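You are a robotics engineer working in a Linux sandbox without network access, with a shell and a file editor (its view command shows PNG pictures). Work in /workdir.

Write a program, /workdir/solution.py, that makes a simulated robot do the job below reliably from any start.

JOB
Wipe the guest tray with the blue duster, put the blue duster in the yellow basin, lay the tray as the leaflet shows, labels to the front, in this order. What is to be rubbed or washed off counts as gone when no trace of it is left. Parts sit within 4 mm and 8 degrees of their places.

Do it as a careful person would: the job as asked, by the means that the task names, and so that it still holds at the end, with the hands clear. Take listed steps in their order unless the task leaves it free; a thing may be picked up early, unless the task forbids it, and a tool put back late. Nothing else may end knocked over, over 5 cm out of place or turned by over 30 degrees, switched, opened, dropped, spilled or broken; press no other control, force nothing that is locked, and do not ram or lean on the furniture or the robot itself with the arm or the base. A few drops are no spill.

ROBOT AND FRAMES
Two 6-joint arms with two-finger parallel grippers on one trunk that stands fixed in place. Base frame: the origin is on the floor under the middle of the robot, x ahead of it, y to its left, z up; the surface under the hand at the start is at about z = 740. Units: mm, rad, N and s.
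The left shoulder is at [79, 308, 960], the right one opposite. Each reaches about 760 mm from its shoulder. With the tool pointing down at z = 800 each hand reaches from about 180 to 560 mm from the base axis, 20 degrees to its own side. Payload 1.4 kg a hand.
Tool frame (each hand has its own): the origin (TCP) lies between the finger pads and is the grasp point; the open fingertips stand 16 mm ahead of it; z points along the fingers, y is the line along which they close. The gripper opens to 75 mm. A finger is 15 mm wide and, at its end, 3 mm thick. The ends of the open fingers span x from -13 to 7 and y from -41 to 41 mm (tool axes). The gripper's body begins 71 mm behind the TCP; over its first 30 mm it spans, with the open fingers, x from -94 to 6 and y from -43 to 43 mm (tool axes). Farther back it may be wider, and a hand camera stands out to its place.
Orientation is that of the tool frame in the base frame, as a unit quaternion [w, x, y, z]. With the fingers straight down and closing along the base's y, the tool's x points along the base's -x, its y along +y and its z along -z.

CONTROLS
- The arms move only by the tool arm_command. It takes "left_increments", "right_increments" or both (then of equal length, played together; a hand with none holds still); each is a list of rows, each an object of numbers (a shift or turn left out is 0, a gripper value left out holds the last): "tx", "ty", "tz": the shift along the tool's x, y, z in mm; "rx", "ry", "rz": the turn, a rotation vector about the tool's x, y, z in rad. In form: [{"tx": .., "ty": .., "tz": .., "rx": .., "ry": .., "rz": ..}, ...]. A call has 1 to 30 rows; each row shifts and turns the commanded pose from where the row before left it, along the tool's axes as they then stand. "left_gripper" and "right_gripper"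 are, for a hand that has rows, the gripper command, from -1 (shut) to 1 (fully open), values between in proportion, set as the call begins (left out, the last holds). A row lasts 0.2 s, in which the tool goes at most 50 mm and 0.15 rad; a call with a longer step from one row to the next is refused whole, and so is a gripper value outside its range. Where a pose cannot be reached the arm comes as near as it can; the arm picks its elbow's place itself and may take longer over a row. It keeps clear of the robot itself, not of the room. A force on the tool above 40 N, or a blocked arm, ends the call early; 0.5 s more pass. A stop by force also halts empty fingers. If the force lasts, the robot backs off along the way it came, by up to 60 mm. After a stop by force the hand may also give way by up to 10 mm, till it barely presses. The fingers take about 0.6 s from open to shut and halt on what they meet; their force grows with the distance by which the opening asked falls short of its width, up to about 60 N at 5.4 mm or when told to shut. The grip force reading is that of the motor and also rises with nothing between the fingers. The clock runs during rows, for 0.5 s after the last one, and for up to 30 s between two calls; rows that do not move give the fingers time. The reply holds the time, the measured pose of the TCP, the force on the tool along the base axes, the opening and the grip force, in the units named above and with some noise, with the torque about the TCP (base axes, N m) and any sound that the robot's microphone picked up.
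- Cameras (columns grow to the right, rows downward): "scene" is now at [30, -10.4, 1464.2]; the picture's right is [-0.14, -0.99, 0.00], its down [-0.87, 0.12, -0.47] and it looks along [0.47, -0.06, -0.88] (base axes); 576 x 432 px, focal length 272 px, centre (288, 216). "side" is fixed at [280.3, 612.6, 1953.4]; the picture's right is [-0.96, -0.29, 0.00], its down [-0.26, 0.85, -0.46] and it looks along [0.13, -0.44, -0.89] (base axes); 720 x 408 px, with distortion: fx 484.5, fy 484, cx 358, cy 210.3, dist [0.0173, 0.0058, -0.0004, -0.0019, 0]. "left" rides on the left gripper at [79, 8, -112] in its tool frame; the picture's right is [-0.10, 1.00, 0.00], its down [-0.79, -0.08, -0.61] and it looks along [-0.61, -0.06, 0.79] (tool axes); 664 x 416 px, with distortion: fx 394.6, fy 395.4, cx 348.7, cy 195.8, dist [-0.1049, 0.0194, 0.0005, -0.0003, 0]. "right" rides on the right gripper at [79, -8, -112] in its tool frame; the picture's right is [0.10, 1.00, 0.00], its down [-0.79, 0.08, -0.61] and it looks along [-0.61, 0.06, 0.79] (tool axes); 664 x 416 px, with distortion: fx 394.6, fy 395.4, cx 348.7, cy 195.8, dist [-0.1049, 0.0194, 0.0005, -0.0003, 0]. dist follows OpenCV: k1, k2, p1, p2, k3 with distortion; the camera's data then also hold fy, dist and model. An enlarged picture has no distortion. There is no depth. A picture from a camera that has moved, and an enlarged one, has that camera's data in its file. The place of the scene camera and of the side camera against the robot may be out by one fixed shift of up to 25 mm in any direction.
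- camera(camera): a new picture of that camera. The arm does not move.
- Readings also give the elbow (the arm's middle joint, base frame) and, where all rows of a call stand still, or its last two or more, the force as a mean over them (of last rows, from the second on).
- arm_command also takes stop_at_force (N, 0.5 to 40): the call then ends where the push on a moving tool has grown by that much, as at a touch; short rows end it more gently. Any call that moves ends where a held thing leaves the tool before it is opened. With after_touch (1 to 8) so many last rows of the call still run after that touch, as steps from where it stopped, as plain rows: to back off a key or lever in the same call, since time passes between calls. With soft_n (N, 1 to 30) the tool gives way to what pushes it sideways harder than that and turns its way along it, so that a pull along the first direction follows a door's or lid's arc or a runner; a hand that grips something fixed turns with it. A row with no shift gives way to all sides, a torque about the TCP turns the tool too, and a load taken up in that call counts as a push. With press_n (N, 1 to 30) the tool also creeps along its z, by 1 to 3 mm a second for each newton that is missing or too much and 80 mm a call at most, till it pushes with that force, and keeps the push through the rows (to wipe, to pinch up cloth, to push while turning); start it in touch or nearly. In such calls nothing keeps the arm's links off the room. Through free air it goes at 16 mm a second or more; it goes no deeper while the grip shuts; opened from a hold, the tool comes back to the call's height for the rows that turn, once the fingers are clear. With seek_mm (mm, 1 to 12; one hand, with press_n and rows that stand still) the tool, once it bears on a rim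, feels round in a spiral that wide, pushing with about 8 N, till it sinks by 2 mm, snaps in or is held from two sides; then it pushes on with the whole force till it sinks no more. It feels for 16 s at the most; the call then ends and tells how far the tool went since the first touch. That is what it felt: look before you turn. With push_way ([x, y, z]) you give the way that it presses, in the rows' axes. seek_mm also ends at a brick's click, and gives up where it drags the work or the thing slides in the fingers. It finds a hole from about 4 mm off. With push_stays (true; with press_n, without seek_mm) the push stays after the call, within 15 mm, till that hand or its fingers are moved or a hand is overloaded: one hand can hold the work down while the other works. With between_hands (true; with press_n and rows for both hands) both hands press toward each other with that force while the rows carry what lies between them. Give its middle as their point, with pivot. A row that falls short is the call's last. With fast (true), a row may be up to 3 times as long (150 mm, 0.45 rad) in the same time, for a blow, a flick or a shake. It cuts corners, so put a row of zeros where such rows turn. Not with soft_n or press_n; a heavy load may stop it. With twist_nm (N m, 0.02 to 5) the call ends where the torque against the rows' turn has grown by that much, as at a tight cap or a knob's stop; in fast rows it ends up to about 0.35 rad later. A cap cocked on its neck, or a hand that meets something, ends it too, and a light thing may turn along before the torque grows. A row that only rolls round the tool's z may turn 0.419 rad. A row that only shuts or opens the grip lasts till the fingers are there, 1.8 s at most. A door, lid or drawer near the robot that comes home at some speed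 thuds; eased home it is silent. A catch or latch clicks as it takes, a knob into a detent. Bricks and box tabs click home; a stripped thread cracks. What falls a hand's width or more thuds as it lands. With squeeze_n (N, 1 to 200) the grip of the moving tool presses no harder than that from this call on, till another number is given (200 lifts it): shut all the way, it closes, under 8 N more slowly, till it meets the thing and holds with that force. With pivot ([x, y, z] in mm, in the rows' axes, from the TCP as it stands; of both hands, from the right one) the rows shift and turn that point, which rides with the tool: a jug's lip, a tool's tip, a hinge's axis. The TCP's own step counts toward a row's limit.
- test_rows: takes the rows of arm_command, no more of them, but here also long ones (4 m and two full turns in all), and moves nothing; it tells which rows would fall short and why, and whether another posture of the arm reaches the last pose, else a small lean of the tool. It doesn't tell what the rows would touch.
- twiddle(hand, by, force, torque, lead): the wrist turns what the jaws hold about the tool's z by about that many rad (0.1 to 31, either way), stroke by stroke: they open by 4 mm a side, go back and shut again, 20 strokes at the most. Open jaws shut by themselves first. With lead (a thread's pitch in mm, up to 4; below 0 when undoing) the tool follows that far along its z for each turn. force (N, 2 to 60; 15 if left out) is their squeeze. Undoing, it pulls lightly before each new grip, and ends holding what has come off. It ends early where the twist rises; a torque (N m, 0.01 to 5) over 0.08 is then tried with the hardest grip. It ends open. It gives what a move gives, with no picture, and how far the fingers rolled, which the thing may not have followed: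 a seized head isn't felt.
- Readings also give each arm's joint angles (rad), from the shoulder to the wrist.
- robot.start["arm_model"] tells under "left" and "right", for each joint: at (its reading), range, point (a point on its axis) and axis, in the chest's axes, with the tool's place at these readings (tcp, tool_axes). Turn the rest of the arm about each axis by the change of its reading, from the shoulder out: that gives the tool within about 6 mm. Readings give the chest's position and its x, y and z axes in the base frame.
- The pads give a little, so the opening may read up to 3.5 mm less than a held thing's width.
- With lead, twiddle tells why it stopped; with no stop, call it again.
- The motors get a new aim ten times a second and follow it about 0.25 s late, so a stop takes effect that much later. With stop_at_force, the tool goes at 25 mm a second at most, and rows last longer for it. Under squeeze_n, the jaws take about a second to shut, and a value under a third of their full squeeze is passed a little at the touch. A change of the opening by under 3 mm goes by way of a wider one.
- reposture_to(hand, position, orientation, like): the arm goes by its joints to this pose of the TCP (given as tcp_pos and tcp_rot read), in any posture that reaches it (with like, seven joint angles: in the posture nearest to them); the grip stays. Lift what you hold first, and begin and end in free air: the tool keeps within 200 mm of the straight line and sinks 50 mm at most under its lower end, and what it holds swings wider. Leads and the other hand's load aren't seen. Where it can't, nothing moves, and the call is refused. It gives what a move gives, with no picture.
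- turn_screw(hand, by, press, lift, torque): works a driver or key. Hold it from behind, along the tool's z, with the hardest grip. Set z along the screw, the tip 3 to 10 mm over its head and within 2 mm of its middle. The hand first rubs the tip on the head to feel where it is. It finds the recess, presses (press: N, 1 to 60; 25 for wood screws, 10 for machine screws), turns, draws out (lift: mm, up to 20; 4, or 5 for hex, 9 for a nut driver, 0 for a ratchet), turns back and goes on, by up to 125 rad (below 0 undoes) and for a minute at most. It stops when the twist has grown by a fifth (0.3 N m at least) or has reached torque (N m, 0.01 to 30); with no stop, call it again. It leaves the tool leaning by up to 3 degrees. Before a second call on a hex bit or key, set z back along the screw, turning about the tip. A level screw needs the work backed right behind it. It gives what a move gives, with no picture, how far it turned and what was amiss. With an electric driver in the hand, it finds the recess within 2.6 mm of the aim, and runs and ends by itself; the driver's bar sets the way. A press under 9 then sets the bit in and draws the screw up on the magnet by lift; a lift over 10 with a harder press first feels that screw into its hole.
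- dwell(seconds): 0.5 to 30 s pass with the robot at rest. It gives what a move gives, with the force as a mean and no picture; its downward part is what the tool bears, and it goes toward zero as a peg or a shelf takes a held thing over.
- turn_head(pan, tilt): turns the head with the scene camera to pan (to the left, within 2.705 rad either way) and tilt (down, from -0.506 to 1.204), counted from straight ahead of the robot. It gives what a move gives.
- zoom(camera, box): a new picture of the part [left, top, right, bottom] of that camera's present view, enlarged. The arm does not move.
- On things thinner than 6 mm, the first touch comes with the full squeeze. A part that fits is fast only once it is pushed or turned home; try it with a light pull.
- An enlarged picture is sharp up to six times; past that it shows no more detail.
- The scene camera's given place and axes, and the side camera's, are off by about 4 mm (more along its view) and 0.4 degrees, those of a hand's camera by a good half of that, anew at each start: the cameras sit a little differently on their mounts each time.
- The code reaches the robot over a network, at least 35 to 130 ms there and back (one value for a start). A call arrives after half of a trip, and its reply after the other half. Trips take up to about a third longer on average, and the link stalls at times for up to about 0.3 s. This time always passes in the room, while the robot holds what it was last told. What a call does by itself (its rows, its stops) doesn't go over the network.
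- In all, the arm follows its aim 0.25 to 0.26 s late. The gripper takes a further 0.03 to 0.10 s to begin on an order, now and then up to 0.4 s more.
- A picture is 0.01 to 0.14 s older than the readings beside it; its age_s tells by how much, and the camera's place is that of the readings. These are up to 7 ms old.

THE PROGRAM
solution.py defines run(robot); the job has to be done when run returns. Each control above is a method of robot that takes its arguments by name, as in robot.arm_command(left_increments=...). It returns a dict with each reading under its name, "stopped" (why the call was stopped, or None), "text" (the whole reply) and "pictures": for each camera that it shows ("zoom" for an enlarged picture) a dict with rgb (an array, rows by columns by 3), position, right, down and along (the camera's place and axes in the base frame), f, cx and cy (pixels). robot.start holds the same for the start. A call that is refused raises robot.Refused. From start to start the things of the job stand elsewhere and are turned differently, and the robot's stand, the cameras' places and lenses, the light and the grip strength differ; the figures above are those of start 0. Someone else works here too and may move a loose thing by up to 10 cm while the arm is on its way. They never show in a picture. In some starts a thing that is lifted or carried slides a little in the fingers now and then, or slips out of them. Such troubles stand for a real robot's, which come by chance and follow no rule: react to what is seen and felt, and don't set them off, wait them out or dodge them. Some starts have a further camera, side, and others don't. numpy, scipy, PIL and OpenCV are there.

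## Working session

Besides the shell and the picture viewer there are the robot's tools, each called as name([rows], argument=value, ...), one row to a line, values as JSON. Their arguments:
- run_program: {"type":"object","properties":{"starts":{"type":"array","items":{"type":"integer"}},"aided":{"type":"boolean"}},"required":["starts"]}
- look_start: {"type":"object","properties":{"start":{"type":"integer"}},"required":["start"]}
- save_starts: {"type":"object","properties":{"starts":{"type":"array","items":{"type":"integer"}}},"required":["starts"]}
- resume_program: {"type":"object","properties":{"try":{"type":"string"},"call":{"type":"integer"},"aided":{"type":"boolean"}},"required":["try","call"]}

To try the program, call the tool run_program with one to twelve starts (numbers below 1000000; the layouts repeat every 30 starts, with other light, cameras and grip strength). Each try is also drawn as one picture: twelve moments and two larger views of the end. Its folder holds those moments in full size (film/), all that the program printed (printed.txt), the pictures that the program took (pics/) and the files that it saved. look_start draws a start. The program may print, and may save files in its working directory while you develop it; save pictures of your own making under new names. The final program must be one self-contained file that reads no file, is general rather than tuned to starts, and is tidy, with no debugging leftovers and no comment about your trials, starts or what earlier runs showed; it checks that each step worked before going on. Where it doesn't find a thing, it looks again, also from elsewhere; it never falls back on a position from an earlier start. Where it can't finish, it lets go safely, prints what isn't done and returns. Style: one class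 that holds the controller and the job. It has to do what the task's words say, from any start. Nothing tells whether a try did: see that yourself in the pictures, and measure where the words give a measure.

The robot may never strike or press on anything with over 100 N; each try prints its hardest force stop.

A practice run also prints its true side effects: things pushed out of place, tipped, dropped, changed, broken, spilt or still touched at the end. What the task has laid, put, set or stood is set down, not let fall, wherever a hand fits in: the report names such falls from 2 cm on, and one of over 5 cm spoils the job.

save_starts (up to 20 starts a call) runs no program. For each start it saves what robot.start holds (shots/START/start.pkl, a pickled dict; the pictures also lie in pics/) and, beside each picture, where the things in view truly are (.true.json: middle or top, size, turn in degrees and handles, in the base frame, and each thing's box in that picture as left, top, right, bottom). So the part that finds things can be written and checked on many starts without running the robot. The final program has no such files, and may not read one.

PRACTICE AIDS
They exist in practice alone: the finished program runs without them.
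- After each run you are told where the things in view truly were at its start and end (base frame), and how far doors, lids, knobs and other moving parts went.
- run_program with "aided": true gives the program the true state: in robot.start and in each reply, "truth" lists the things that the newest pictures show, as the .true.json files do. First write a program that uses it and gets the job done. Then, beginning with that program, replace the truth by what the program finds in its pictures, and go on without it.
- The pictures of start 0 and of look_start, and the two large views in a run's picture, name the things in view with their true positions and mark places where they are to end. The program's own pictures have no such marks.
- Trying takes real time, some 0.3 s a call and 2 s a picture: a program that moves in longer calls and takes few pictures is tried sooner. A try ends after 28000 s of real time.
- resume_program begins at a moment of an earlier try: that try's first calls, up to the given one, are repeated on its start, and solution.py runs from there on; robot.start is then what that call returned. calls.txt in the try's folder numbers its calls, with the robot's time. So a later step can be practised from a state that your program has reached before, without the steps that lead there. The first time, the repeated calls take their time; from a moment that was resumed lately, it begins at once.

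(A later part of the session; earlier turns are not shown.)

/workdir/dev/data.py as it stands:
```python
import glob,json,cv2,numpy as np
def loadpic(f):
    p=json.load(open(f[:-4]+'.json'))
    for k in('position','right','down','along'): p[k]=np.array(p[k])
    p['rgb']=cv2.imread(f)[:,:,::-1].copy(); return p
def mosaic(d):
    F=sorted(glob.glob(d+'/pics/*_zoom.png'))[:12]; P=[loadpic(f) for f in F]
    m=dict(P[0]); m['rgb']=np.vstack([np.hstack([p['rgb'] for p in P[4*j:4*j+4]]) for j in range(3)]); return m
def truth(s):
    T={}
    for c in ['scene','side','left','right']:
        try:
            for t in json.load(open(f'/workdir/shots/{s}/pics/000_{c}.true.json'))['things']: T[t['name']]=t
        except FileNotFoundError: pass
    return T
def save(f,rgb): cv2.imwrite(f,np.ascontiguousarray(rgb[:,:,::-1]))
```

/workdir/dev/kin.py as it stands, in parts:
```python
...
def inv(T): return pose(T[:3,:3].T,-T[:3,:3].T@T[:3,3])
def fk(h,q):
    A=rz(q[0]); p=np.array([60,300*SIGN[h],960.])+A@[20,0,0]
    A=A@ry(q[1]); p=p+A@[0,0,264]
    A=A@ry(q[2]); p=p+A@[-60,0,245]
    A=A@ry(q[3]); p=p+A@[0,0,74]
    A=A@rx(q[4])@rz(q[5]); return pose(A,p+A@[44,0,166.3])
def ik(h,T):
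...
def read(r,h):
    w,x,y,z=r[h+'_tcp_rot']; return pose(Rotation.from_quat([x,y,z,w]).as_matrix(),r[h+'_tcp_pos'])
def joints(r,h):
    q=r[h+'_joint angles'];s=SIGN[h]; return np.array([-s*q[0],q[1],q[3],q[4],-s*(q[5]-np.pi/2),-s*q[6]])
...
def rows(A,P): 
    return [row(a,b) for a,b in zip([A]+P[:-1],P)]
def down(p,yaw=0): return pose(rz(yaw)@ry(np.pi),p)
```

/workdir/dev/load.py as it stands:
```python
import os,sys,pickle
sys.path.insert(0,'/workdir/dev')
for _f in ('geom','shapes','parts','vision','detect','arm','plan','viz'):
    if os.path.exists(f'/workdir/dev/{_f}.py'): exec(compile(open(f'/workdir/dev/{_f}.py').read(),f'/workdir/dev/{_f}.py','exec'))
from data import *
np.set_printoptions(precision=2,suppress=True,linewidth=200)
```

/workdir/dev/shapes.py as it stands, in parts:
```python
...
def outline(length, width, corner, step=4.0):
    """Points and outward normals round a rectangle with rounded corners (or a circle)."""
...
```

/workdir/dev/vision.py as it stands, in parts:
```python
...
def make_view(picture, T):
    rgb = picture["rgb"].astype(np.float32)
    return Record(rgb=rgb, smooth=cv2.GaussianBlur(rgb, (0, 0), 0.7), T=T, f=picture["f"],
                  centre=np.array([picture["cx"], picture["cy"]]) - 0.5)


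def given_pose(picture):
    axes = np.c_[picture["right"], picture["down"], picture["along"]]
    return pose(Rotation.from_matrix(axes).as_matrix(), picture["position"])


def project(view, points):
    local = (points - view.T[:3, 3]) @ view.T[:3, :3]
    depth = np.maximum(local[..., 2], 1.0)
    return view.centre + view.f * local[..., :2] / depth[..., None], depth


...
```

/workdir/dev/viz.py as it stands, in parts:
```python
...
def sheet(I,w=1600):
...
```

View /workdir/runs/004_start4/pics/006_zoom.png

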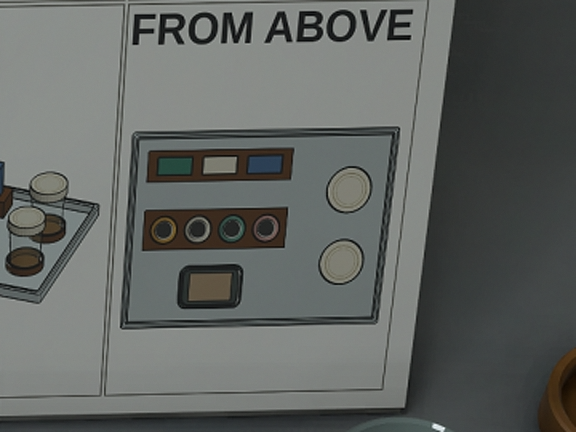

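View /workdir/runs/004_start4/pics/005_zoom.png

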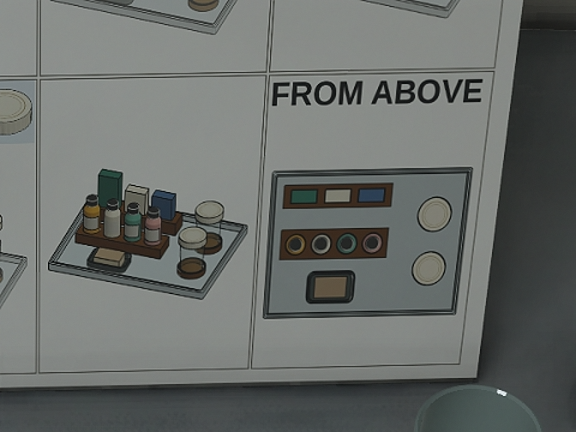

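```bash
cd /workdir && cat tmp/e2.py tmp/e3.py tmp/err.py tmp/errfit.py tmp/bundle.py; ls runs runs/004_start4/pics; rm -f tmp/m*.png
```

```text
import pickle
def run(robot):
    r=robot.start; log=[]; out={}
    tray=[t for t in r['truth'] if t['name']=='guest tray'][0]; c=np.array(tray['centre'])
    C={h:read(r,h) for h in SIGN}; Q={h:joints(r,h) for h in SIGN}
    def goq(h,q,tail=0):
        n=int(max(np.abs(q-Q[h]).max()/0.07,1))+1
        P=[fk(h,Q[h]+(q-Q[h])*k/n) for k in range(1,n+1)]
        while any(np.linalg.norm(list(x.values())[:3])>49 or np.linalg.norm(list(x.values())[3:])>0.148 for x in rows(C[h],P)):
            n+=1; P=[fk(h,Q[h]+(q-Q[h])*k/n) for k in range(1,n+1)]
        R=rows(C[h],P)
        for i in range(0,n,30):
            r=robot.arm_command(**{h+'_increments':R[i:i+30]})
            if r['stopped']: print('STOP',r['stopped'])
        C[h]=P[-1];Q[h]=q; return r
    def park(h): return goq(h,np.array([1.75*SIGN[h],-0.2,1.9,1.4,0,0]))
    for h in SIGN: park(h)
    r=robot.turn_head(pan=float(np.arctan2(c[1],c[0])*0.7),tilt=1.05)
    robot.camera(camera='scene')
    for j in range(3):
        for i in range(4):
            robot.zoom(camera='scene',box=[144*i,108*j,144*i+144,108*j+108])
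    if int(c[0]) in (401,386,416,428):
        rng=np.random.default_rng(int(c[0]))
        for h in SIGN:
            goq(h,ik(h,down([300,250*SIGN[h],980])))
            k=0
            while k<24:
                p=c+[rng.uniform(-90,90),rng.uniform(-130,130),rng.uniform(135,210)]
                T=pose(rot([*rng.normal(0,0.2,2),0]),p)@down([0,0,0],rng.uniform(-2.5,2.5))
                q=ik(h,T)
                if q is None: continue
                cam=(T@[79,0,-113,1])[:3]; al=T[:3,:3]@[-.45,0,.89]; hit=cam+al*(745-cam[2])/al[2]
                if np.linalg.norm(hit[:2]-c[:2])>70: continue
                k+=1
                r=goq(h,q); p=robot.camera(camera=h)['pictures'][h]
                log.append(dict(h=h,qc=q,q=joints(r,h),T=read(r,h),pic=p))
            goq(h,ik(h,down([300,250*SIGN[h],980]))); park(h)
        pickle.dump(log,open('hand.pkl','wb'))
        for pan in (1.2,-1.2):
            robot.turn_head(pan=pan,tilt=0.7); robot.camera(camera='scene')
import pickle
def run(robot):
    r=robot.start; log=[]
    TR={t['name']:t for t in r['truth']}; c=np.array(TR['guest tray']['centre'])
    C={h:read(r,h) for h in SIGN}; Q={h:joints(r,h) for h in SIGN}
    def goq(h,q,**kw):
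        n=int(max(np.abs(q-Q[h]).max()/0.11,1))+1
        P=[fk(h,Q[h]+(q-Q[h])*k/n) for k in range(1,n+1)]
        while any(np.linalg.norm(list(x.values())[:3])>49 or np.linalg.norm(list(x.values())[3:])>0.148 for x in rows(C[h],P)):
            n+=1; P=[fk(h,Q[h]+(q-Q[h])*k/n) for k in range(1,n+1)]
        R=rows(C[h],P)
        for i in range(0,n,30):
            r=robot.arm_command(**{h+'_increments':R[i:i+30]},**kw)
            if r['stopped']: print('STOP',r['stopped'])
        C[h]=P[-1];Q[h]=q; return r
    def park(h): return goq(h,np.array([1.75*SIGN[h],-0.2,1.9,1.4,0,0]))
    for h in SIGN: park(h)
    r=robot.turn_head(pan=0.1,tilt=1.05)
    S=robot.camera(camera='scene')['pictures']['scene']
    def px(S,p):
        d=np.array(p)-S['position']; return np.array([S['cx'],S['cy']])+S['f']*np.array([d@S['right'],d@S['down']])/(d@S['along'])
    def zoom(cam,S,p,s,tag):
        H,W=S['rgb'].shape[:2]; u=px(S,p); hw=np.array([W,H])/2/s; u=np.clip(u,hw,[W,H]-hw)
        z=robot.zoom(camera=cam,box=[float(v) for v in np.r_[u-hw,u+hw]])
        for t in z.get('truth',[]):
            if t['name'] not in TR or t.get('centre')!=TR[t['name']].get('centre'): print(tag,{k:v for k,v in t.items() if k!='box'})
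        log.append(dict(tag=tag,cam=cam,pic=z['pictures']['zoom'])); return z
    zoom('scene',S,c,1.9,'tray')
    for sx in(-1,1):
        for sy in(-1,1): zoom('scene',S,c+[sx*90,sy*120,0],6,'corner')
    for y in (-400,-300,-200):
        for x in (500,680): zoom('scene',S,[x,y,760],6,'right')
    for n,t in TR.items():
        if 'centre' in t: zoom('scene',S,t['centre'],6 if t.get('size',[0])[0]<100 else 4.5,n)
    zoom('scene',S,c+[300,-130,50],6,'leaflet')
    h='left'
    goq(h,ik(h,down([300,300,980])))
    for n,t in list(TR.items())+[('cover',dict(centre=[560,-260,750]))]:
        if 'centre' not in t or n in('guest tray',): continue
        p=np.array(t['centre'])
        if (p[1]<0)!=(h=='right'):
            goq(h,ik(h,down([300,300*SIGN[h],980]))); park(h); h='right' if h=='left' else 'left'; goq(h,ik(h,down([300,300*SIGN[h],980])))
        az=np.arctan2(p[1]-300*SIGN[h],p[0]-60); q=None
        for tl in (0,0.2,0.4,0.6):
            R=rz(az)@ry(np.pi-tl); ray=R@np.array([-.42,0,.91]); d=(900+113*np.cos(tl)-p[2])/-ray[2]
            T=pose(R,p-ray*d-R@[79,0,-113]); q=ik(h,T)
            if q is not None: break
        if q is None: continue
        goq(h,q); P=robot.camera(camera=h)['pictures'][h]; log.append(dict(tag='h '+n,cam=h,pic=P))
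        zoom(h,P,p,2 if t.get('size',[0])[0]<100 else 1.2,'hz '+n)
    goq(h,ik(h,down([300,300*SIGN[h],980]))); park(h); h='left'; goq(h,ik(h,down([300,300,1000])))
    p=np.array([400,30,1010.]); v=p+[0,80,0]-S['position']; v/=np.linalg.norm(v)
    z=np.array([0.3,-1,0]); z=z-v*(z@v); z/=np.linalg.norm(z)
    for k in range(4):
        R=np.c_[v,np.cross(z,v),z]@rz(k*np.pi/2); q=ik(h,pose(R,p))
        if q is None: print('no',k); continue
        for g in (1,-1):
            goq(h,q,left_gripper=g); r=robot.dwell(seconds=0.6)
            zoom('scene',S,p-z*70,3.5,f'grip{k} {g}'); log[-1]['T']=read(r,h)
    for g in (1,0.3,-0.3,-1):
        goq(h,q,left_gripper=g); r=robot.dwell(seconds=0.6)
        log.append(dict(tag=f'fingers {g}',cam=h,pic=robot.camera(camera=h)['pictures'][h],T=read(r,h),gap=r['left_finger_gap']))
    pickle.dump(log,open('close.pkl','wb'))
exec(open('/workdir/tmp/pm.py').read())
P,V,WS=pickle.load(open('/workdir/tmp/bundle.pkl','rb'))
def finger(side,gap):
    def cut(z,back,thick,lean): return [[x,side*(gap/2+y),z] for x in (7,back) for y in (lean,thick)]
    return [convex(cut(16,-7,3,0)+cut(-15,-35,10,0)),convex(cut(-15,-35,10,0)+cut(-45,-72,28,0)),convex(cut(-45,-72,28,0)+cut(-52,-97,28,0)+cut(-70,-97,28,0))]
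def grip(gap): return Record(screens=finger(1,gap)+finger(-1,gap)+[box((-97,8),(-45,45),(-85,-64))],halo=4)
out=[]
for s in (0,1,3,4):
    for l in pickle.load(open(f'../runs/007_start{s}/hand.pkl','rb')):
        p=dict(l['pic']); K=np.array([[p['f'],0,p['cx']-.5],[0,p['fy'],p['cy']-.5],[0,0,1]]); K2=K.copy(); K2[1,1]=K2[0,0]=p['f']
        p['rgb']=cv2.undistort(p['rgb'],K,np.array(p['dist']),None,K2)
        v=make_view(p,given_pose(p)); T0=v.T.copy(); M=inv(l['T'])@T0; W=WS[s]; G=Record(shape=grip(75),T=l['T'])
        best=None
        for prior in (diag(8,8,8,.05,.05,.05),diag(3,3,3,.01,.01,.01),diag(3,3,3,.01,.01,.01)):
            G.T=v.T@inv(M); f=locate(v,W,prior,W+[G])
        d=between(l['T'],v.T@inv(M)); sd=np.sqrt(np.diag(np.linalg.inv(f.information+1e-6*np.eye(6))))
        out.append(dict(s=s,h=l['h'],q=l['q'],qc=l['qc'],T=l['T'],cam=v.T,cam0=T0,info=f.information,sup=f.support))
        if s==4 and len(out)%3==0: print(s,l['h'],l['q'],d[:3].round(1),np.degrees(d[3:]).round(1),'%.2f'%f.support,f.count,sd[:3].round(1))
print(np.percentile([o['sup'] for o in out],[0,5,10,25,50,90]))
pickle.dump(out,open('/workdir/tmp/err.pkl','wb'))
from load import *
import kin
D=pickle.load(open('/workdir/tmp/err.pkl','rb'))
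def chain(h,q):
    A=rz(q[0]); o=np.array([60,300*kin.SIGN[h],960.]); O=[o];X=[UP]; p=o+A@[20,0,0]
    for k,l in ((1,[0,0,264]),(2,[-60,0,245]),(3,[0,0,74])):
        O.append(p);X.append(A[:,1]); A=A@ry(q[k]); p=p+A@l
    O.append(p);X.append(A[:,0]);A=A@rx(q[4]);O.append(p);X.append(A[:,2]);A=A@rz(q[5])
    return np.array(O),np.array(X),pose(A,p+A@[44,0,166.3])
def torque(h,q):
    O,X,T=chain(h,q); C=[(O[1]+O[2])/2,(O[2]+O[3])/2,O[4],apply(T,[-44,0,-100]),apply(T,[-44,0,-100])]; m=[1.3,1.0,0.45,0.4,0.6]
    return np.array([0]+[sum(X[j]@np.cross(C[i]-O[j],[0,0,-9.81*m[i]]) for i in range(j-1,5))/1000 for j in range(1,6)])
def feats(d,prev,use):
    O,X,T=chain(d['h'],d['q']); c=d['cam0'][:3,3]; J=np.r_[np.cross(X,c-O).T,X.T]; F={}
    F['off']=(J,[.03]*6)
    F['mount']=(np.kron(np.eye(2),T[:3,:3]),[2.5]*3+[.004]*3)
    B=np.eye(6); B[:3,3:]=np.cross(np.eye(3),c-O[0]).T; F['base']=(B,[2]*3+[.005]*3)
    tq=torque(d['h'],d['q']); F['flex']=(J*tq,[.001,.003,.003,.01,.01,.01])
    F['dir']=(J*np.sign(d['q']-prev),[.005]*6); F['load']=(J*np.tanh(tq/0.1),[.005]*6)
    F['gain']=(J*(d['q']-[0,.6,1.3,1.2,0,0]),[.01]*6)
    F['sin']=(np.c_[J*np.sin(d['q']),J*np.cos(d['q'])],[.01]*12)
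    F['sin2']=(np.c_[J*np.sin(2*d['q']),J*np.cos(2*d['q'])],[.005]*12)
    Bt=np.eye(6); Bt[:3,3:]=np.cross(np.eye(3),c-T[:3,3]).T; F['tool']=(Bt@np.kron(np.eye(2),T[:3,:3]),[3]*3+[.03]*3)
    F['len']=(np.r_[np.array([unit(O[2]-O[1]),unit(O[3]-O[2]),unit(O[4]-O[3]),X[1]]).T,np.zeros((3,4))],[1.5]*4)
    return np.hstack([F[u][0] for u in use]),np.concatenate([F[u][1] for u in use]),Bt
if __name__=='__main__':
  for use in (['off'],['off','mount'],['off','mount','base'],['off','mount','base','flex'],['off','mount','base','dir'],['off','mount','base','load'],['off','mount','base','gain'],['off','mount','base','tool'],['off','mount','base','flex','dir'],['off','mount','base','flex','dir','load'],['off','mount','base','flex','dir','load','gain'],['off','mount','base','flex','dir','load','sin','sin2'],['off','mount','base','flex','dir','load','len'],['off','mount','base','flex','dir','load','tool']):
    res=[];TH=[]
    for s in (0,1,3,4):
      for h in('left','right'):
        S=[d for d in D if d['s']==s and d['h']==h]; prev=[kin.ik(h,kin.down([300,250*kin.SIGN[h],980]))]+[d['q'] for d in S]
        A=[];Y=[];Wt=[];B=[];good=[]
        for d,p in zip(S,prev):
            F,sg,Bt=feats(d,p,use); C=np.linalg.inv(d['info']+np.linalg.inv(spread(30,30,30,.1,.1,.1)))
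            if np.sqrt(np.trace(C[:3,:3]))>5: continue
            A.append(F);Y.append(between(d['cam0'],d['cam']));Wt.append(np.linalg.inv(4*C+spread(.5,.5,.5,.002,.002,.002)));B.append(np.linalg.inv(Bt));good.append(np.sqrt(np.trace(C[:3,:3]))<1.2)
        H=sum(a.T@w@a for a,w in zip(A,Wt))+np.diag(1/sg**2); b=sum(a.T@w@y for a,w,y in zip(A,Wt,Y)); TH.append(np.linalg.solve(H,b))
        for a,w,y,bt,g in zip(A,Wt,Y,B,good):
            if g: res.append(bt@(y-a@np.linalg.solve(H-a.T@w@a,b-a.T@w@y)))
    res=np.array(res); r=np.sqrt((res**2).mean(0)); print(use,len(res),r[:3],np.degrees(r[3:]))
    if len(use)==6: 
        TH=np.array(TH); TH[:,[6,7,8,12,13,14]]/=1000; np.set_printoptions(linewidth=260); print((TH*1000).round().astype(int))
exec(open('/workdir/tmp/pm.py').read())
from scipy.spatial import cKDTree
import copy
P=copy.deepcopy(P0)
V=[];WS={}
for s in range(6):
    m=mosaic(f'../runs/007_start{s}'); v=make_view(m,given_pose(m)); W=world(s,P)
    locate(v,W,diag(12,12,12,.01,.01,.01)); locate(v,W,diag(3,3,3,.004,.004,.004))
    t=truth(s)['basin']; 
    ex=[('basin',t['top'][:2],np.radians(t['yaw']))]
    if s==4: ex+=[('cover',(674,-461),0),('cover',(572,-283),0)]
    for k,p,y in ex:
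        o=Record(name=k,kind=k,shape=model(k,P[k]),T=flat(*p,740,y)); 
        if k=='cover': f=fit(v,[o],W,o.T[:3,3],diag(15,15,.01,1e-4,1e-4,1e-4)); o.T=f.motion@o.T; print(o.T[:3,3],f.support)
        W.append(o)
    for o in W: o.T0=o.T.copy()
    v.s=s; v.g=s; V.append(v); WS[s]=W
L=pickle.load(open('../runs/008_start4/close.pkl','rb'))
# same start 4 but other head pose
v0=make_view(L[0]['pic'],given_pose(L[0]['pic'])); locate(v0,WS[4],diag(12,12,12,.01,.01,.01))
for i,l in enumerate(L[:57]):
    if l['tag'].startswith('h '): continue
    v=make_view(l['pic'],given_pose(l['pic'])); v.s=4; v.tag=l['tag']
    if l['cam']=='scene': v.T=v0.T.copy(); v.g=10
    else:
        v.g=100+i; f=locate(v,WS[4],diag(10,10,10,.05,.05,.05)); f=locate(v,WS[4],diag(3,3,3,.01,.01,.01)); print(l['tag'],'%.2f'%f.support,f.count)
        if f.support<0.35: continue
    V.append(v)
fixed={('tray','L'),('tray','fl'),('coaster','fl'),('glass','fl'),('bottle','rn')}
names=[(k,n) for k in P for n in P[k] if (k,n) not in fixed]
G=sorted({v.g for v in V}); OB=[o for s in WS for o in WS[s]]
n0=len(names); n1=n0+6*len(G); N=n1+3*len(OB)
for it,width in enumerate((1.5,1.5,1.2,1,1,1)):
    H=np.zeros((N,N)); b=np.zeros(N); SH={k:model(k,P[k]) for k in P}; PERT={}
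    for k,n in names: q=dict(P[k]); q[n]+=0.02; PERT[k,n]=model(k,q)
    for o in OB: o.shape=SH[o.kind]
    sup={}
    for v in V:
        W=WS[v.s]; e=visible_edges(v,W,W)
        if len(e.points)<10: continue
        st,off=edge_peaks(edge_profiles(v,e,12)); px=v.f/e.depth
        m=st/(1+(off/(width*np.maximum(1,px/2)[:,None]))**2)**2; c=m.argmax(1); r=np.arange(len(c)); w=m[r,c]/(0.25+(0.2*px)**2); y=off[r,c]
        J=np.zeros((len(c),N)); g=n0+6*G.index(v.g); J[:,g:g+6]=edge_rates(v,e,v.T[:3,3])
        for o in W:
            sel=e.owners==id(o)
            if not sel.any(): continue
            sup.setdefault(o.kind,[]).append(m[r,c][sel].mean())
            j=n1+3*[id(x) for x in OB].index(id(o)); J[sel,j:j+3]=edge_rates(v,e,o.T[:3,3])[sel][:,[0,1,5]]
            for i,(k,n) in enumerate(names):
                if k!=o.kind: continue
                X=contour(PERT[k,n],o.T,v.T[:3,3])[0]; d,ix=cKDTree(X).query(e.points[sel])
                du=dot(project(v,X[ix])[0]-e.pixels[sel],e.normals[sel])/0.02
                bad=d>0.1
                if bad.mean()>0.2:
                    q=dict(P[k]); q[n]-=0.02; X=contour(model(k,q),o.T,v.T[:3,3])[0]; d,ix=cKDTree(X).query(e.points[sel])
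                    du=-dot(project(v,X[ix])[0]-e.pixels[sel],e.normals[sel])/0.02; bad=d>0.1
                J[sel,i]=np.where(bad,0,du)
        H+=J.T@(J*w[:,None]); b+=J.T@(w*y)
    for i,(k,n) in enumerate(names):
        H[i,i]+=2
        if n in('L','W','H','D') and k not in('cover','basin'): H[i,i]+=3000; b[i]+=3000*(P0[k][n]-P[k][n])
    for i in range(len(G)): H[n0+6*i:n0+6*i+6,n0+6*i:n0+6*i+6]+=np.linalg.inv(diag(3,3,3,.01,.01,.01))
    for i,o in enumerate(OB):
        wv=np.array([1/.3**2,1/.3**2,1/.005**2])*10*(0.01 if o.kind=='cover' else 1); d=between(o.T,o.T0)[[0,1,5]]; j=n1+3*i+np.arange(3); H[j,j]+=wv; b[j]+=wv*d
    x=np.linalg.solve(H,b)
    for i,(k,n) in enumerate(names): P[k][n]=max(P[k][n]+np.clip(x[i],-2,2),0.05)
    for v in V: g=n0+6*G.index(v.g); v.T=inv(twist(x[g:g+6],v.T[:3,3]))@v.T
    for i,o in enumerate(OB): j=n1+3*i; o.T=twist(np.array([x[j],x[j+1],0,0,0,x[j+2]]),o.T[:3,3])@o.T
for k in P: print(k,'%.2f'%np.mean(sup[k]),{n:round(float(x),2) for n,x in P[k].items()})
for o in OB: o.shape=model(o.kind,P[o.kind])
pickle.dump((P,V,WS),open('/workdir/tmp/bundle.pkl','wb'))
runs:
002_start1
004_start4
005_start4
006_start4
007_start0
007_start1
007_start2
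007_start3
007_start4
007_start5
008_start4

runs/004_start4/pics:
000_left.json
000_left.png
000_right.json
000_right.png
000_scene.json
000_scene.png
000_side.json
000_side.png
001_zoom.json
001_zoom.png
002_zoom.json
002_zoom.png
003_zoom.json
003_zoom.png
004_zoom.json
004_zoom.png
005_zoom.json
005_zoom.png
006_zoom.json
006_zoom.png
007_zoom.json
007_zoom.png
008_zoom.json
008_zoom.png
009_zoom.json
009_zoom.png
```

```bash
cd /workdir && cat > tmp/leaf.py <<'E'
from load import *
p=loadpic('../runs/004_start4/pics/006_zoom.png')
im=p['rgb'][110:345,105:415]
im=cv2.resize(im,None,fx=5,fy=5,interpolation=cv2.INTER_CUBIC)
im=np.clip(im.astype(float)*1.8,0,255).astype('u1')
save('/workdir/tmp/a.png',im)
E
./py ../tmp/leaf.py; cat start0/pics/000_scene.json | head -50
```

```text
{"position": [30.0, -10.4, 1464.2], "right": [-0.1352, -0.9908, 0.0], "down": [-0.8743, 0.1193, -0.4705], "along": [0.4662, -0.0636, -0.8824], "f": 271.9, "cx": 288.0, "cy": 216.0, "age_s": 0.093}
```

View /workdir/tmp/a.png

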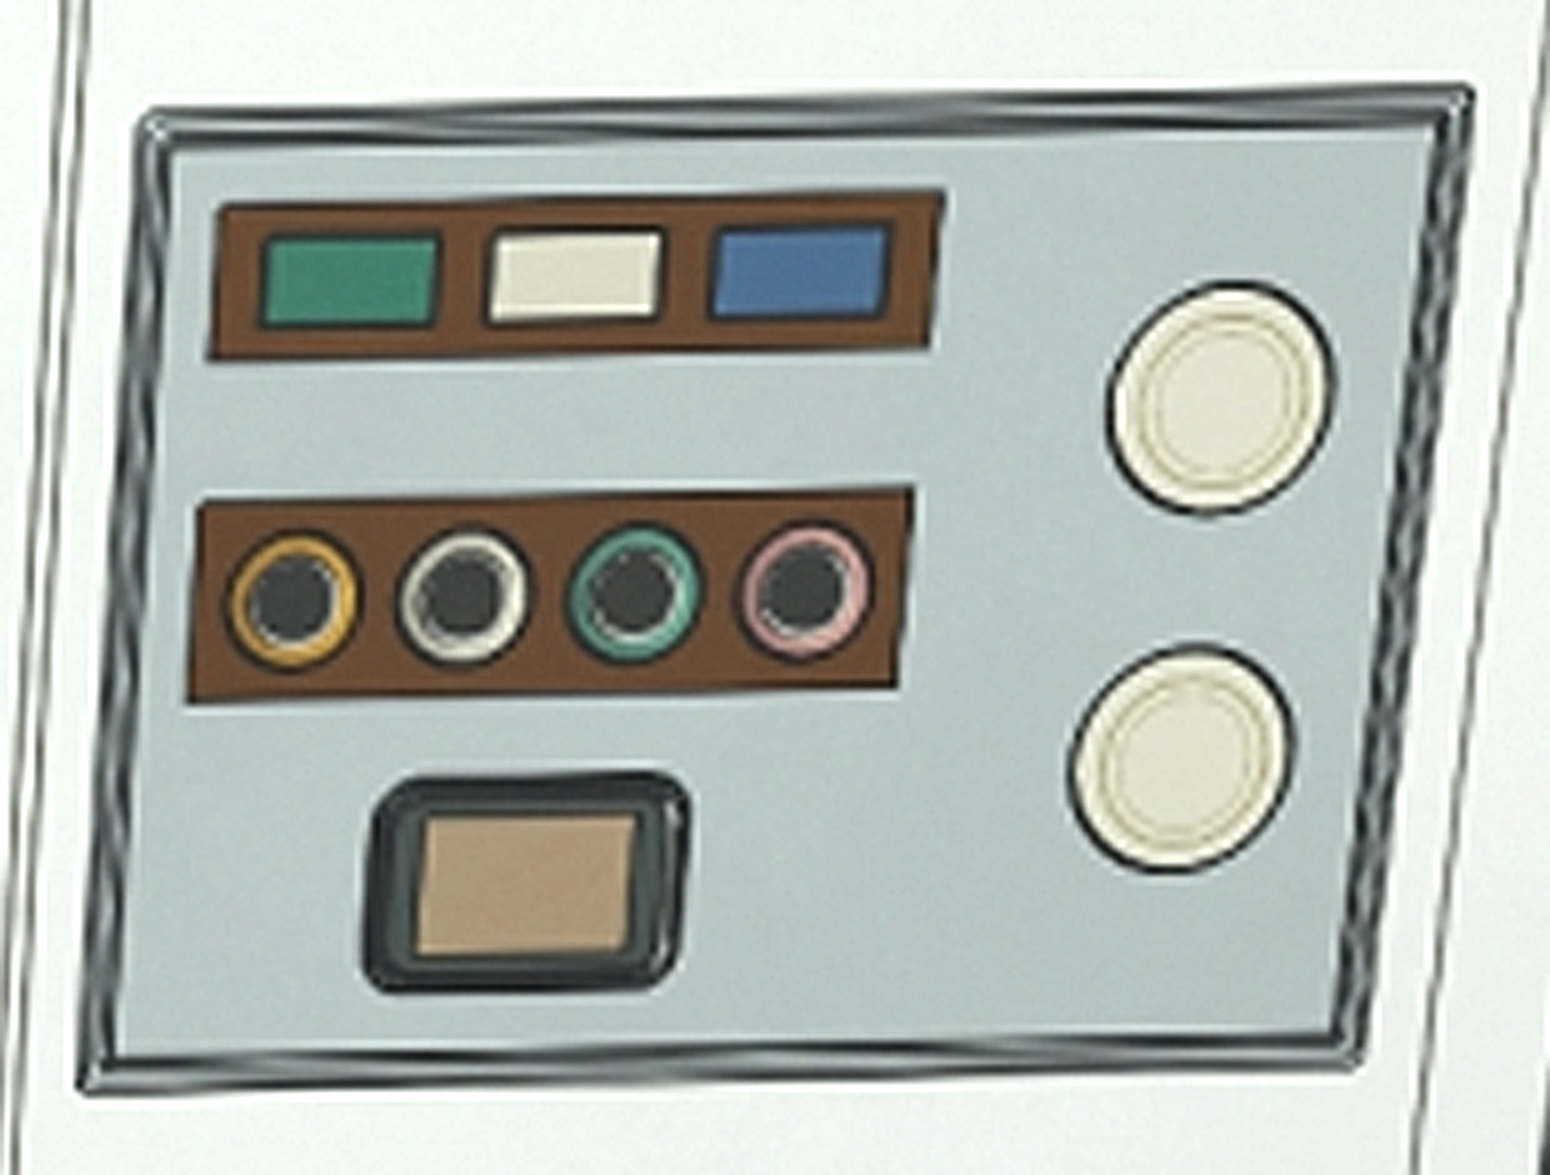

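View /workdir/start0/pics/000_scene.png

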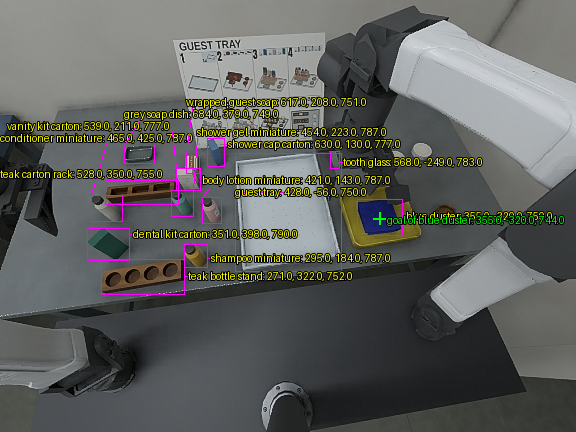

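```bash
cd /workdir && cat > tmp/leaf.py <<'E'
from load import *
from scipy.optimize import least_squares
from scipy.ndimage import map_coordinates
p=loadpic('../runs/004_start4/pics/006_zoom.png')
g=cv2.GaussianBlur(p['rgb'].astype('f4').mean(2),(0,0),0.5)
src=(np.array([[140,110],[1476,86],[1360,1066],[80,1092]])+.5)/5-.5+[105,110]
dst=np.array([[-177,129],[177,129],[177,-129],[-177,-129]],float)
H=cv2.getPerspectiveTransform(dst.astype('f4'),src.astype('f4'))
def tr(H,P): q=np.c_[P,np.ones(len(P))]@H.T; return q[:,:2]/q[:,2:]
def at(H,P): u=tr(H,P); return map_coordinates(g,[u[:,1],u[:,0]],order=3)
# centre of the dark rim band along each side
for it in range(3):
    pts=[];res=[]
    for axis,sg,half,ext in((0,1,173,115),(0,-1,173,115),(1,1,125,160),(1,-1,125,160)):
        for t in np.linspace(-ext,ext,30):
            o=np.arange(-9,9.01,.1); P=np.zeros((len(o),2)); P[:,axis]=sg*(half+o); P[:,1-axis]=t
            v=at(H,P); ins,outs=v[:10].mean(),v[-10:].mean(); lo=v.min()
            a=o[np.argmax(v<ins-0.4*(ins-lo))]; b=o[::-1][np.argmax(v[::-1]<outs-0.4*(outs-lo))]
            q=np.zeros(2); q[axis]=sg*(half+(a+b)/2); q[1-axis]=t; pts.append((tr(H,q[None])[0],axis,sg*half,b-a))
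    U=np.array([x[0] for x in pts]); ax=np.array([x[1] for x in pts]); val=np.array([x[2] for x in pts])
    f=lambda h: tr(np.linalg.inv(np.r_[h,1].reshape(3,3)),U)[np.arange(len(U)),ax]-val
    r=least_squares(f,H.ravel()[:8]/H[2,2],x_scale='jac'); H=np.r_[r.x,1].reshape(3,3); print(np.std(r.fun),np.mean([x[3] for x in pts]))
S=np.array([[.25,0,-190],[0,-.25,140],[0,0,1]])
im=cv2.warpPerspective(p['rgb'],H@S,(1520,1120),flags=cv2.INTER_CUBIC|cv2.WARP_INVERSE_MAP)
def fitshape(name,x,y,L,W,c):
    def f(q):
        P,N=outline(q[2],q[3] if c!='o' else q[2],c if c!='o' else q[2]/2,1.0); return P[:,:2]+q[:2],N[:,:2]
    q=np.array([x,y,L,W],float)
    for it in range(4):
        P,N=f(q); o=np.arange(-3,3.01,.1); V=np.array([at(H,P+N*k) for k in o]).T
        D=np.gradient(V,axis=1); d=o[D.argmax(1)]
        A=np.c_[N,np.abs(N)/2] if c!='o' else np.c_[N,np.ones(len(N))/2,np.zeros(len(N))]
        q+=np.linalg.lstsq(A,d,rcond=None)[0]
    print(name,q)
    for u in f(q)[0][::3]: cv2.circle(im,(int((u[0]+190)*4),int((140-u[1])*4)),1,(255,0,0),-1)
fitshape('rack',-58,85,193,41,0); fitshape('stand',-58,0,193,53,0); fitshape('dish',-58,-77,88,60,10)
fitshape('cb',120,48,62,62,'o'); fitshape('cf',120,-48,62,62,'o')
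save('/workdir/tmp/a.png',np.clip(im*1.8,0,255).astype('u1'))
E
./py ../tmp/leaf.py
```

```text
0.21413839602921164 10.92999999999996
0.2117089410486224 10.961666666666627
0.21176675719782637 10.966666666666628
rack [-58.16  85.18 194.42  41.82]
stand [-58.17   2.02 194.24  54.09]
dish [-58.04 -75.2   87.44  59.14]
cb [118.54  50.03  62.23  62.  ]
cf [118.51 -45.29  62.38  62.  ]
```

View /workdir/tmp/a.png

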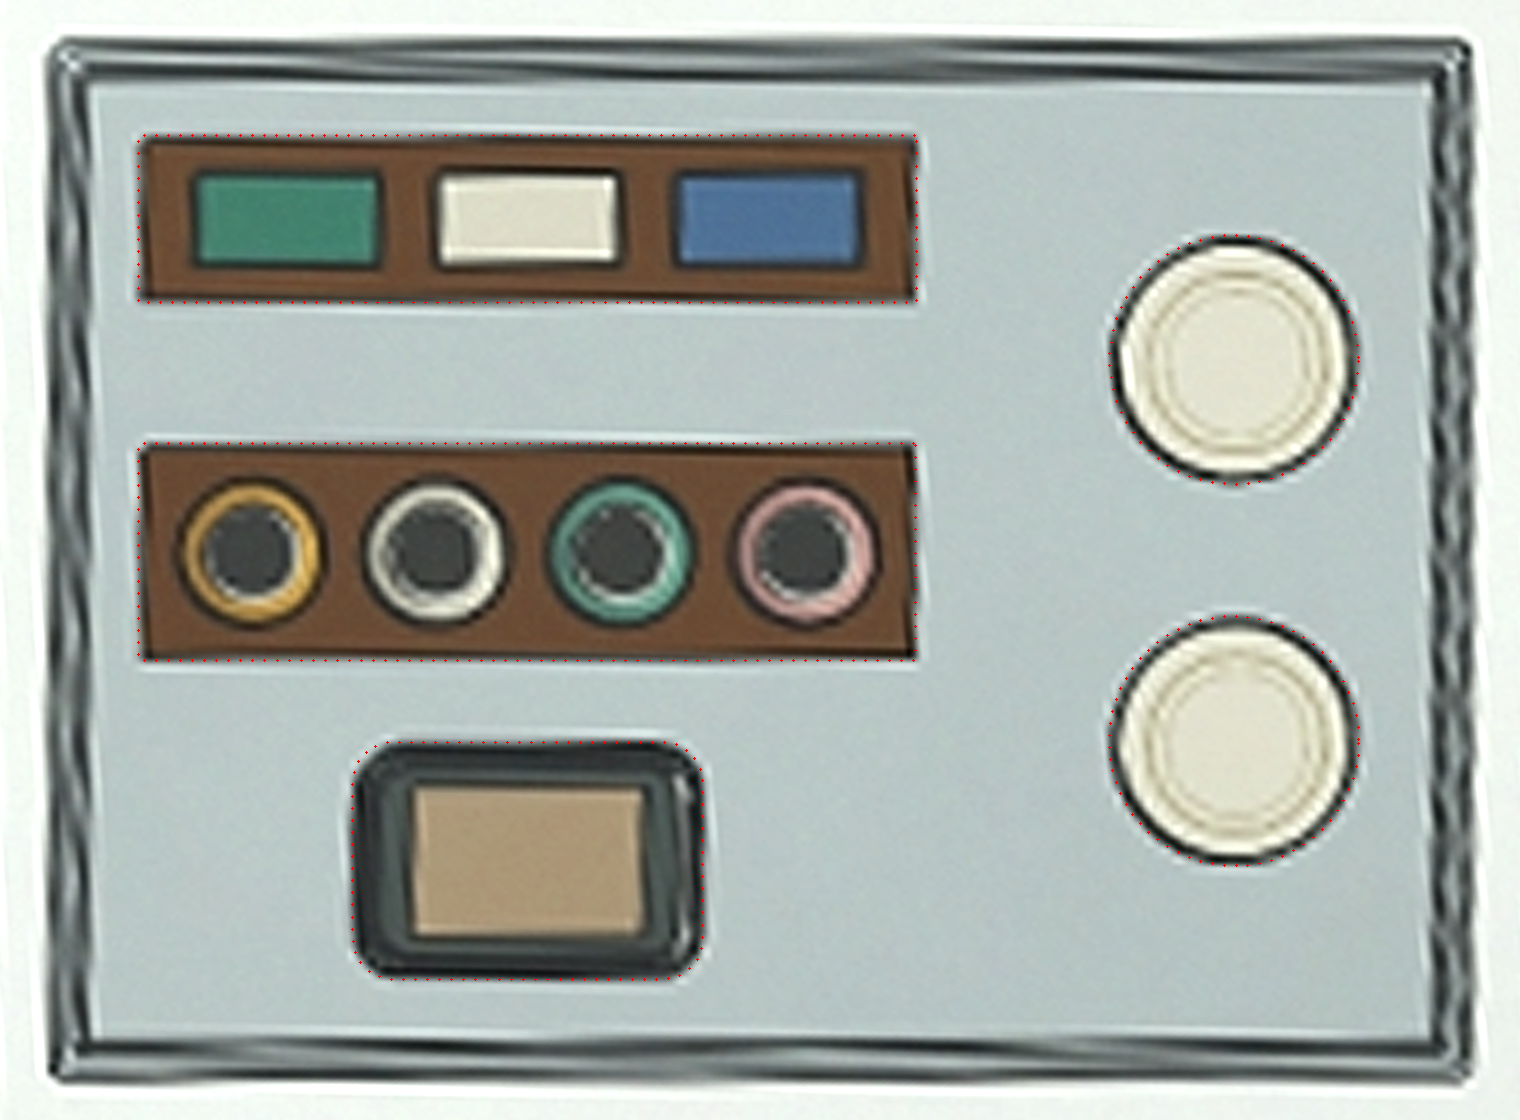

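```bash
cd /workdir
cat > tmp/v.py <<'E'
from load import *
I=[]
for s in range(6):
    m=mosaic(f'../runs/007_start{s}'); v=make_view(m,given_pose(m))
    u=project(v,np.array([[150,800,740],[150,-650,740],[800,800,900],[800,-650,900.],[850,0,1000]]))[0]
    a=np.maximum(u.min(0),0).astype(int); b=u.max(0).astype(int)
    im=m['rgb'][a[1]:b[1],a[0]:b[0]]; I.append(cv2.resize(im,(950,int(950*im.shape[0]/im.shape[1])),interpolation=cv2.INTER_AREA))
save('/workdir/tmp/a.png',sheet(I,1900))
E
./py ../tmp/v.py
```

```text
(no output)
```

View /workdir/tmp/a.png

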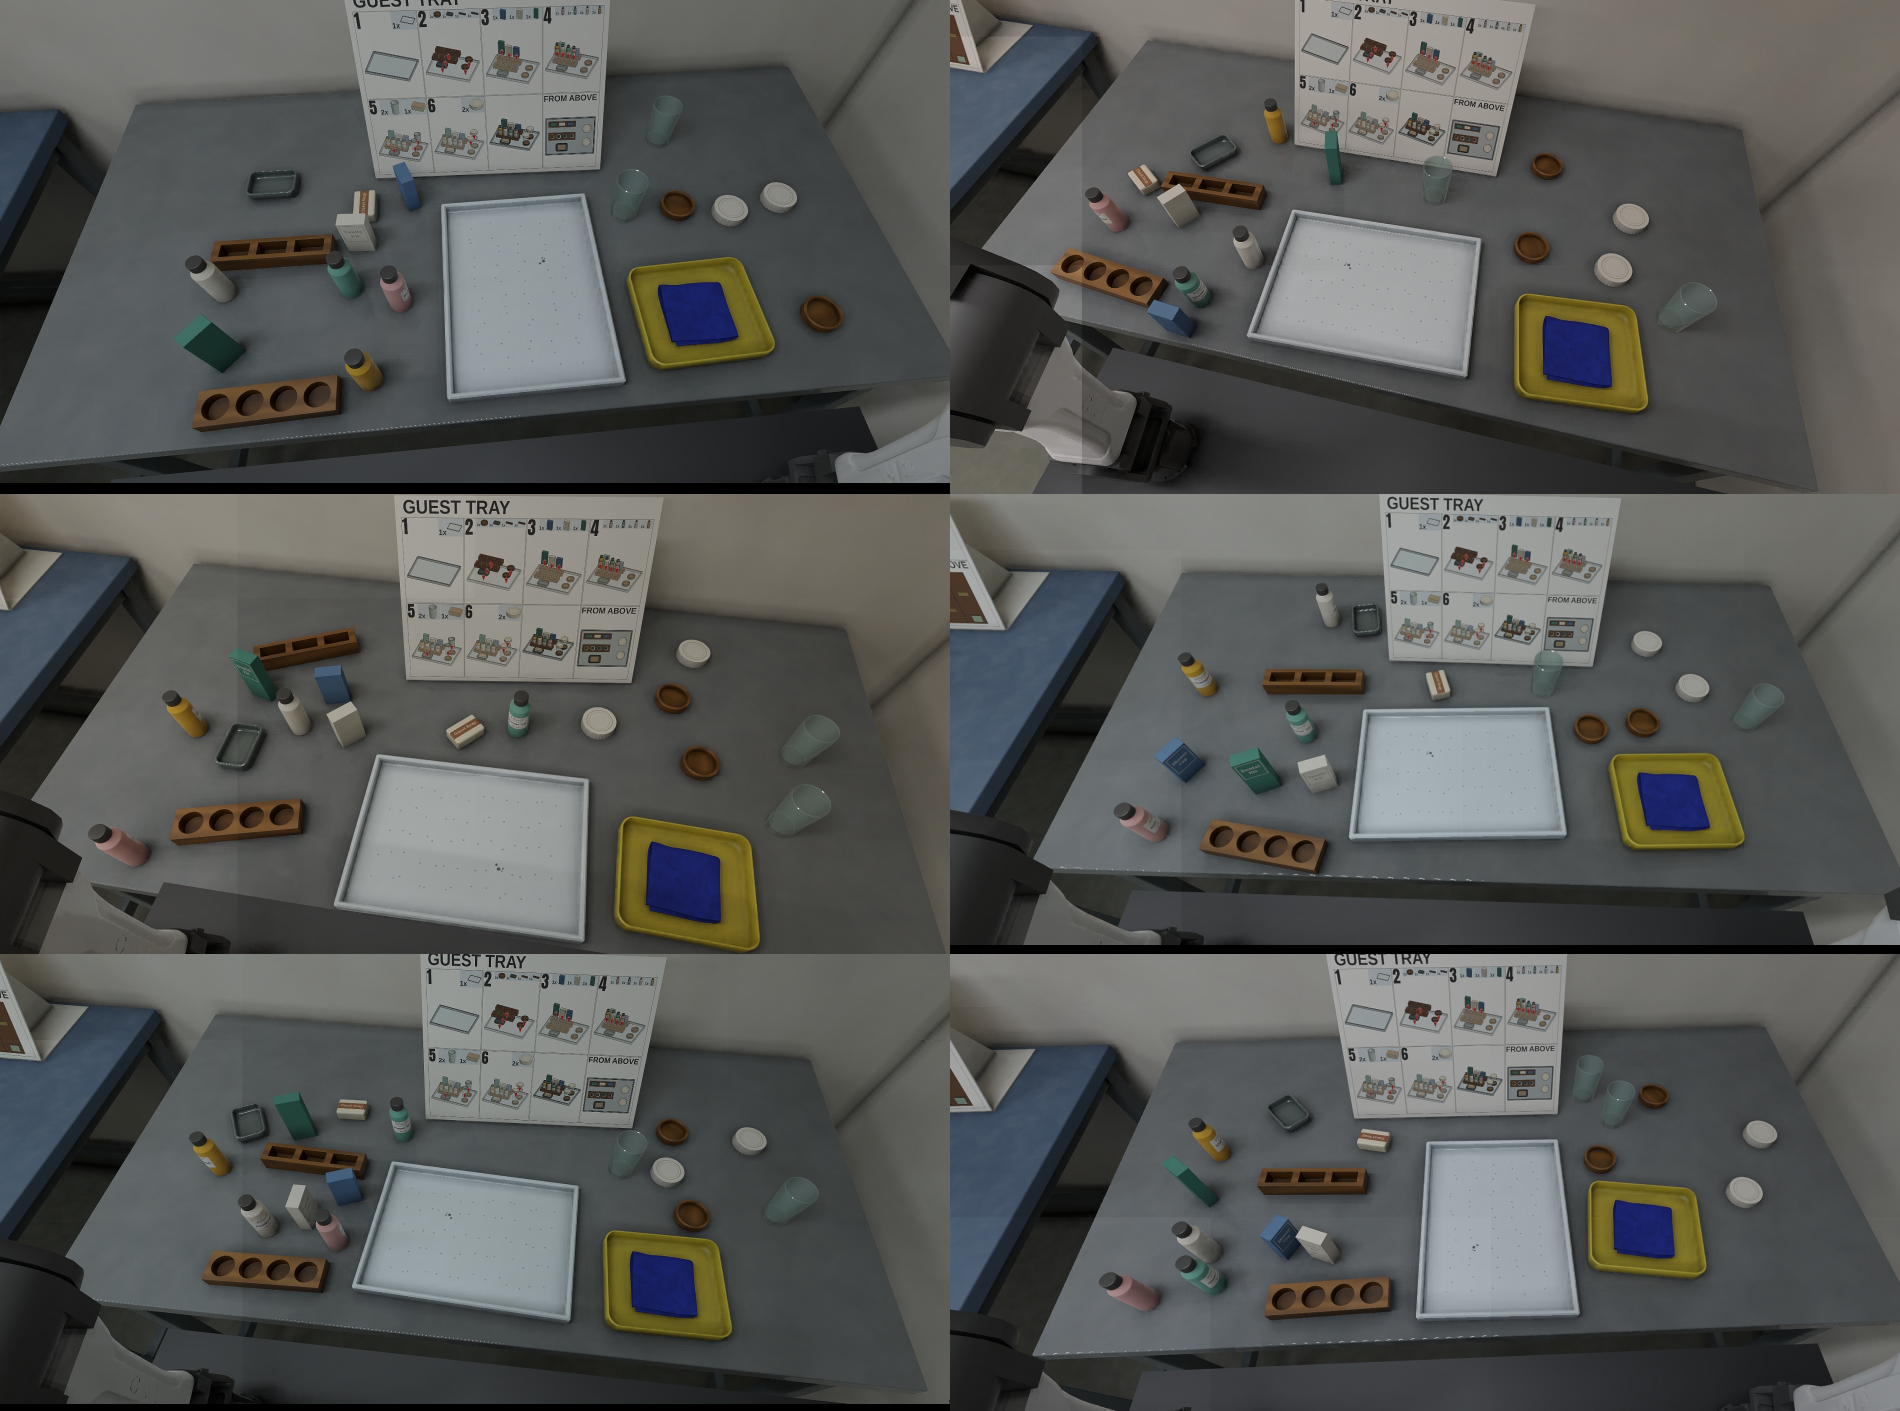

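```bash
cd /workdir && cat > tmp/e4.py <<'E'
import pickle
def run(robot):
    r=robot.start; log=[]; h='right'; rng=np.random.default_rng(1)
    C=read(r,h); Q=joints(r,h)
    def rec(r,tag,q): log.append(dict(tag=tag,qc=q.copy(),q=joints(r,h),T=read(r,h),t=r['clock'],F=r[h+'_force'],Fm=r.get(h+'_mean force')))
    def goq(q,tag,n=None,tail=0,**kw):
        nonlocal C,Q
        n=n or int(np.abs(q-Q).max()/0.05)+1
        P=[fk(h,Q+(q-Q)*k/n) for k in range(1,n+1)]; P+=[P[-1]]*tail
        r=robot.arm_command(**{h+'_increments':rows(C,P)},**kw)
        if r['stopped']: print('STOP',r['stopped'])
        C=P[-1];Q=q; rec(r,tag,q); return r
    rec(r,'start',Q); print(r[h+'_tcp_pos'],r[h+'_tcp_rot'],r[h+'_joint angles'])
    for k,(p,yaw) in enumerate((([420,-100,900],0.5),([300,-200,900],-1.2))):
        T=down(p,yaw); q0=ik(h,T)
        if k==0: goq(q0,'free'); goq(q0+0.1,'free'); goq(q0,'free')
        x,y,z,w=Rotation.from_matrix(T[:3,:3]).as_quat()
        r=robot.reposture_to(hand=h,position=[float(v) for v in p],orientation=[w,x,y,z]); print(r['text'][:200]); C=T;Q=q0; rec(r,'repost',q0)
        goq(q0+0.1,'big'); goq(q0,'big')
        for d in list(range(0,48,4))+list(range(48,-48,-4))+list(range(-48,1,4)): goq(q0+d/1000,'tri%d'%k)
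        for s in (1,2,4): rec(robot.dwell(seconds=s),'dwell',Q)
        for i in range(36): goq(q0+rng.normal(0,0.025,6),'rnd%d'%k,n=(1,2,4)[i%3],tail=(0,0,0,2,2,2)[i%6])
    pickle.dump(log,open('fr.pkl','wb'))
E
cat dev/kin.py tmp/e4.py > solution.py
```

```text
(no output)
```

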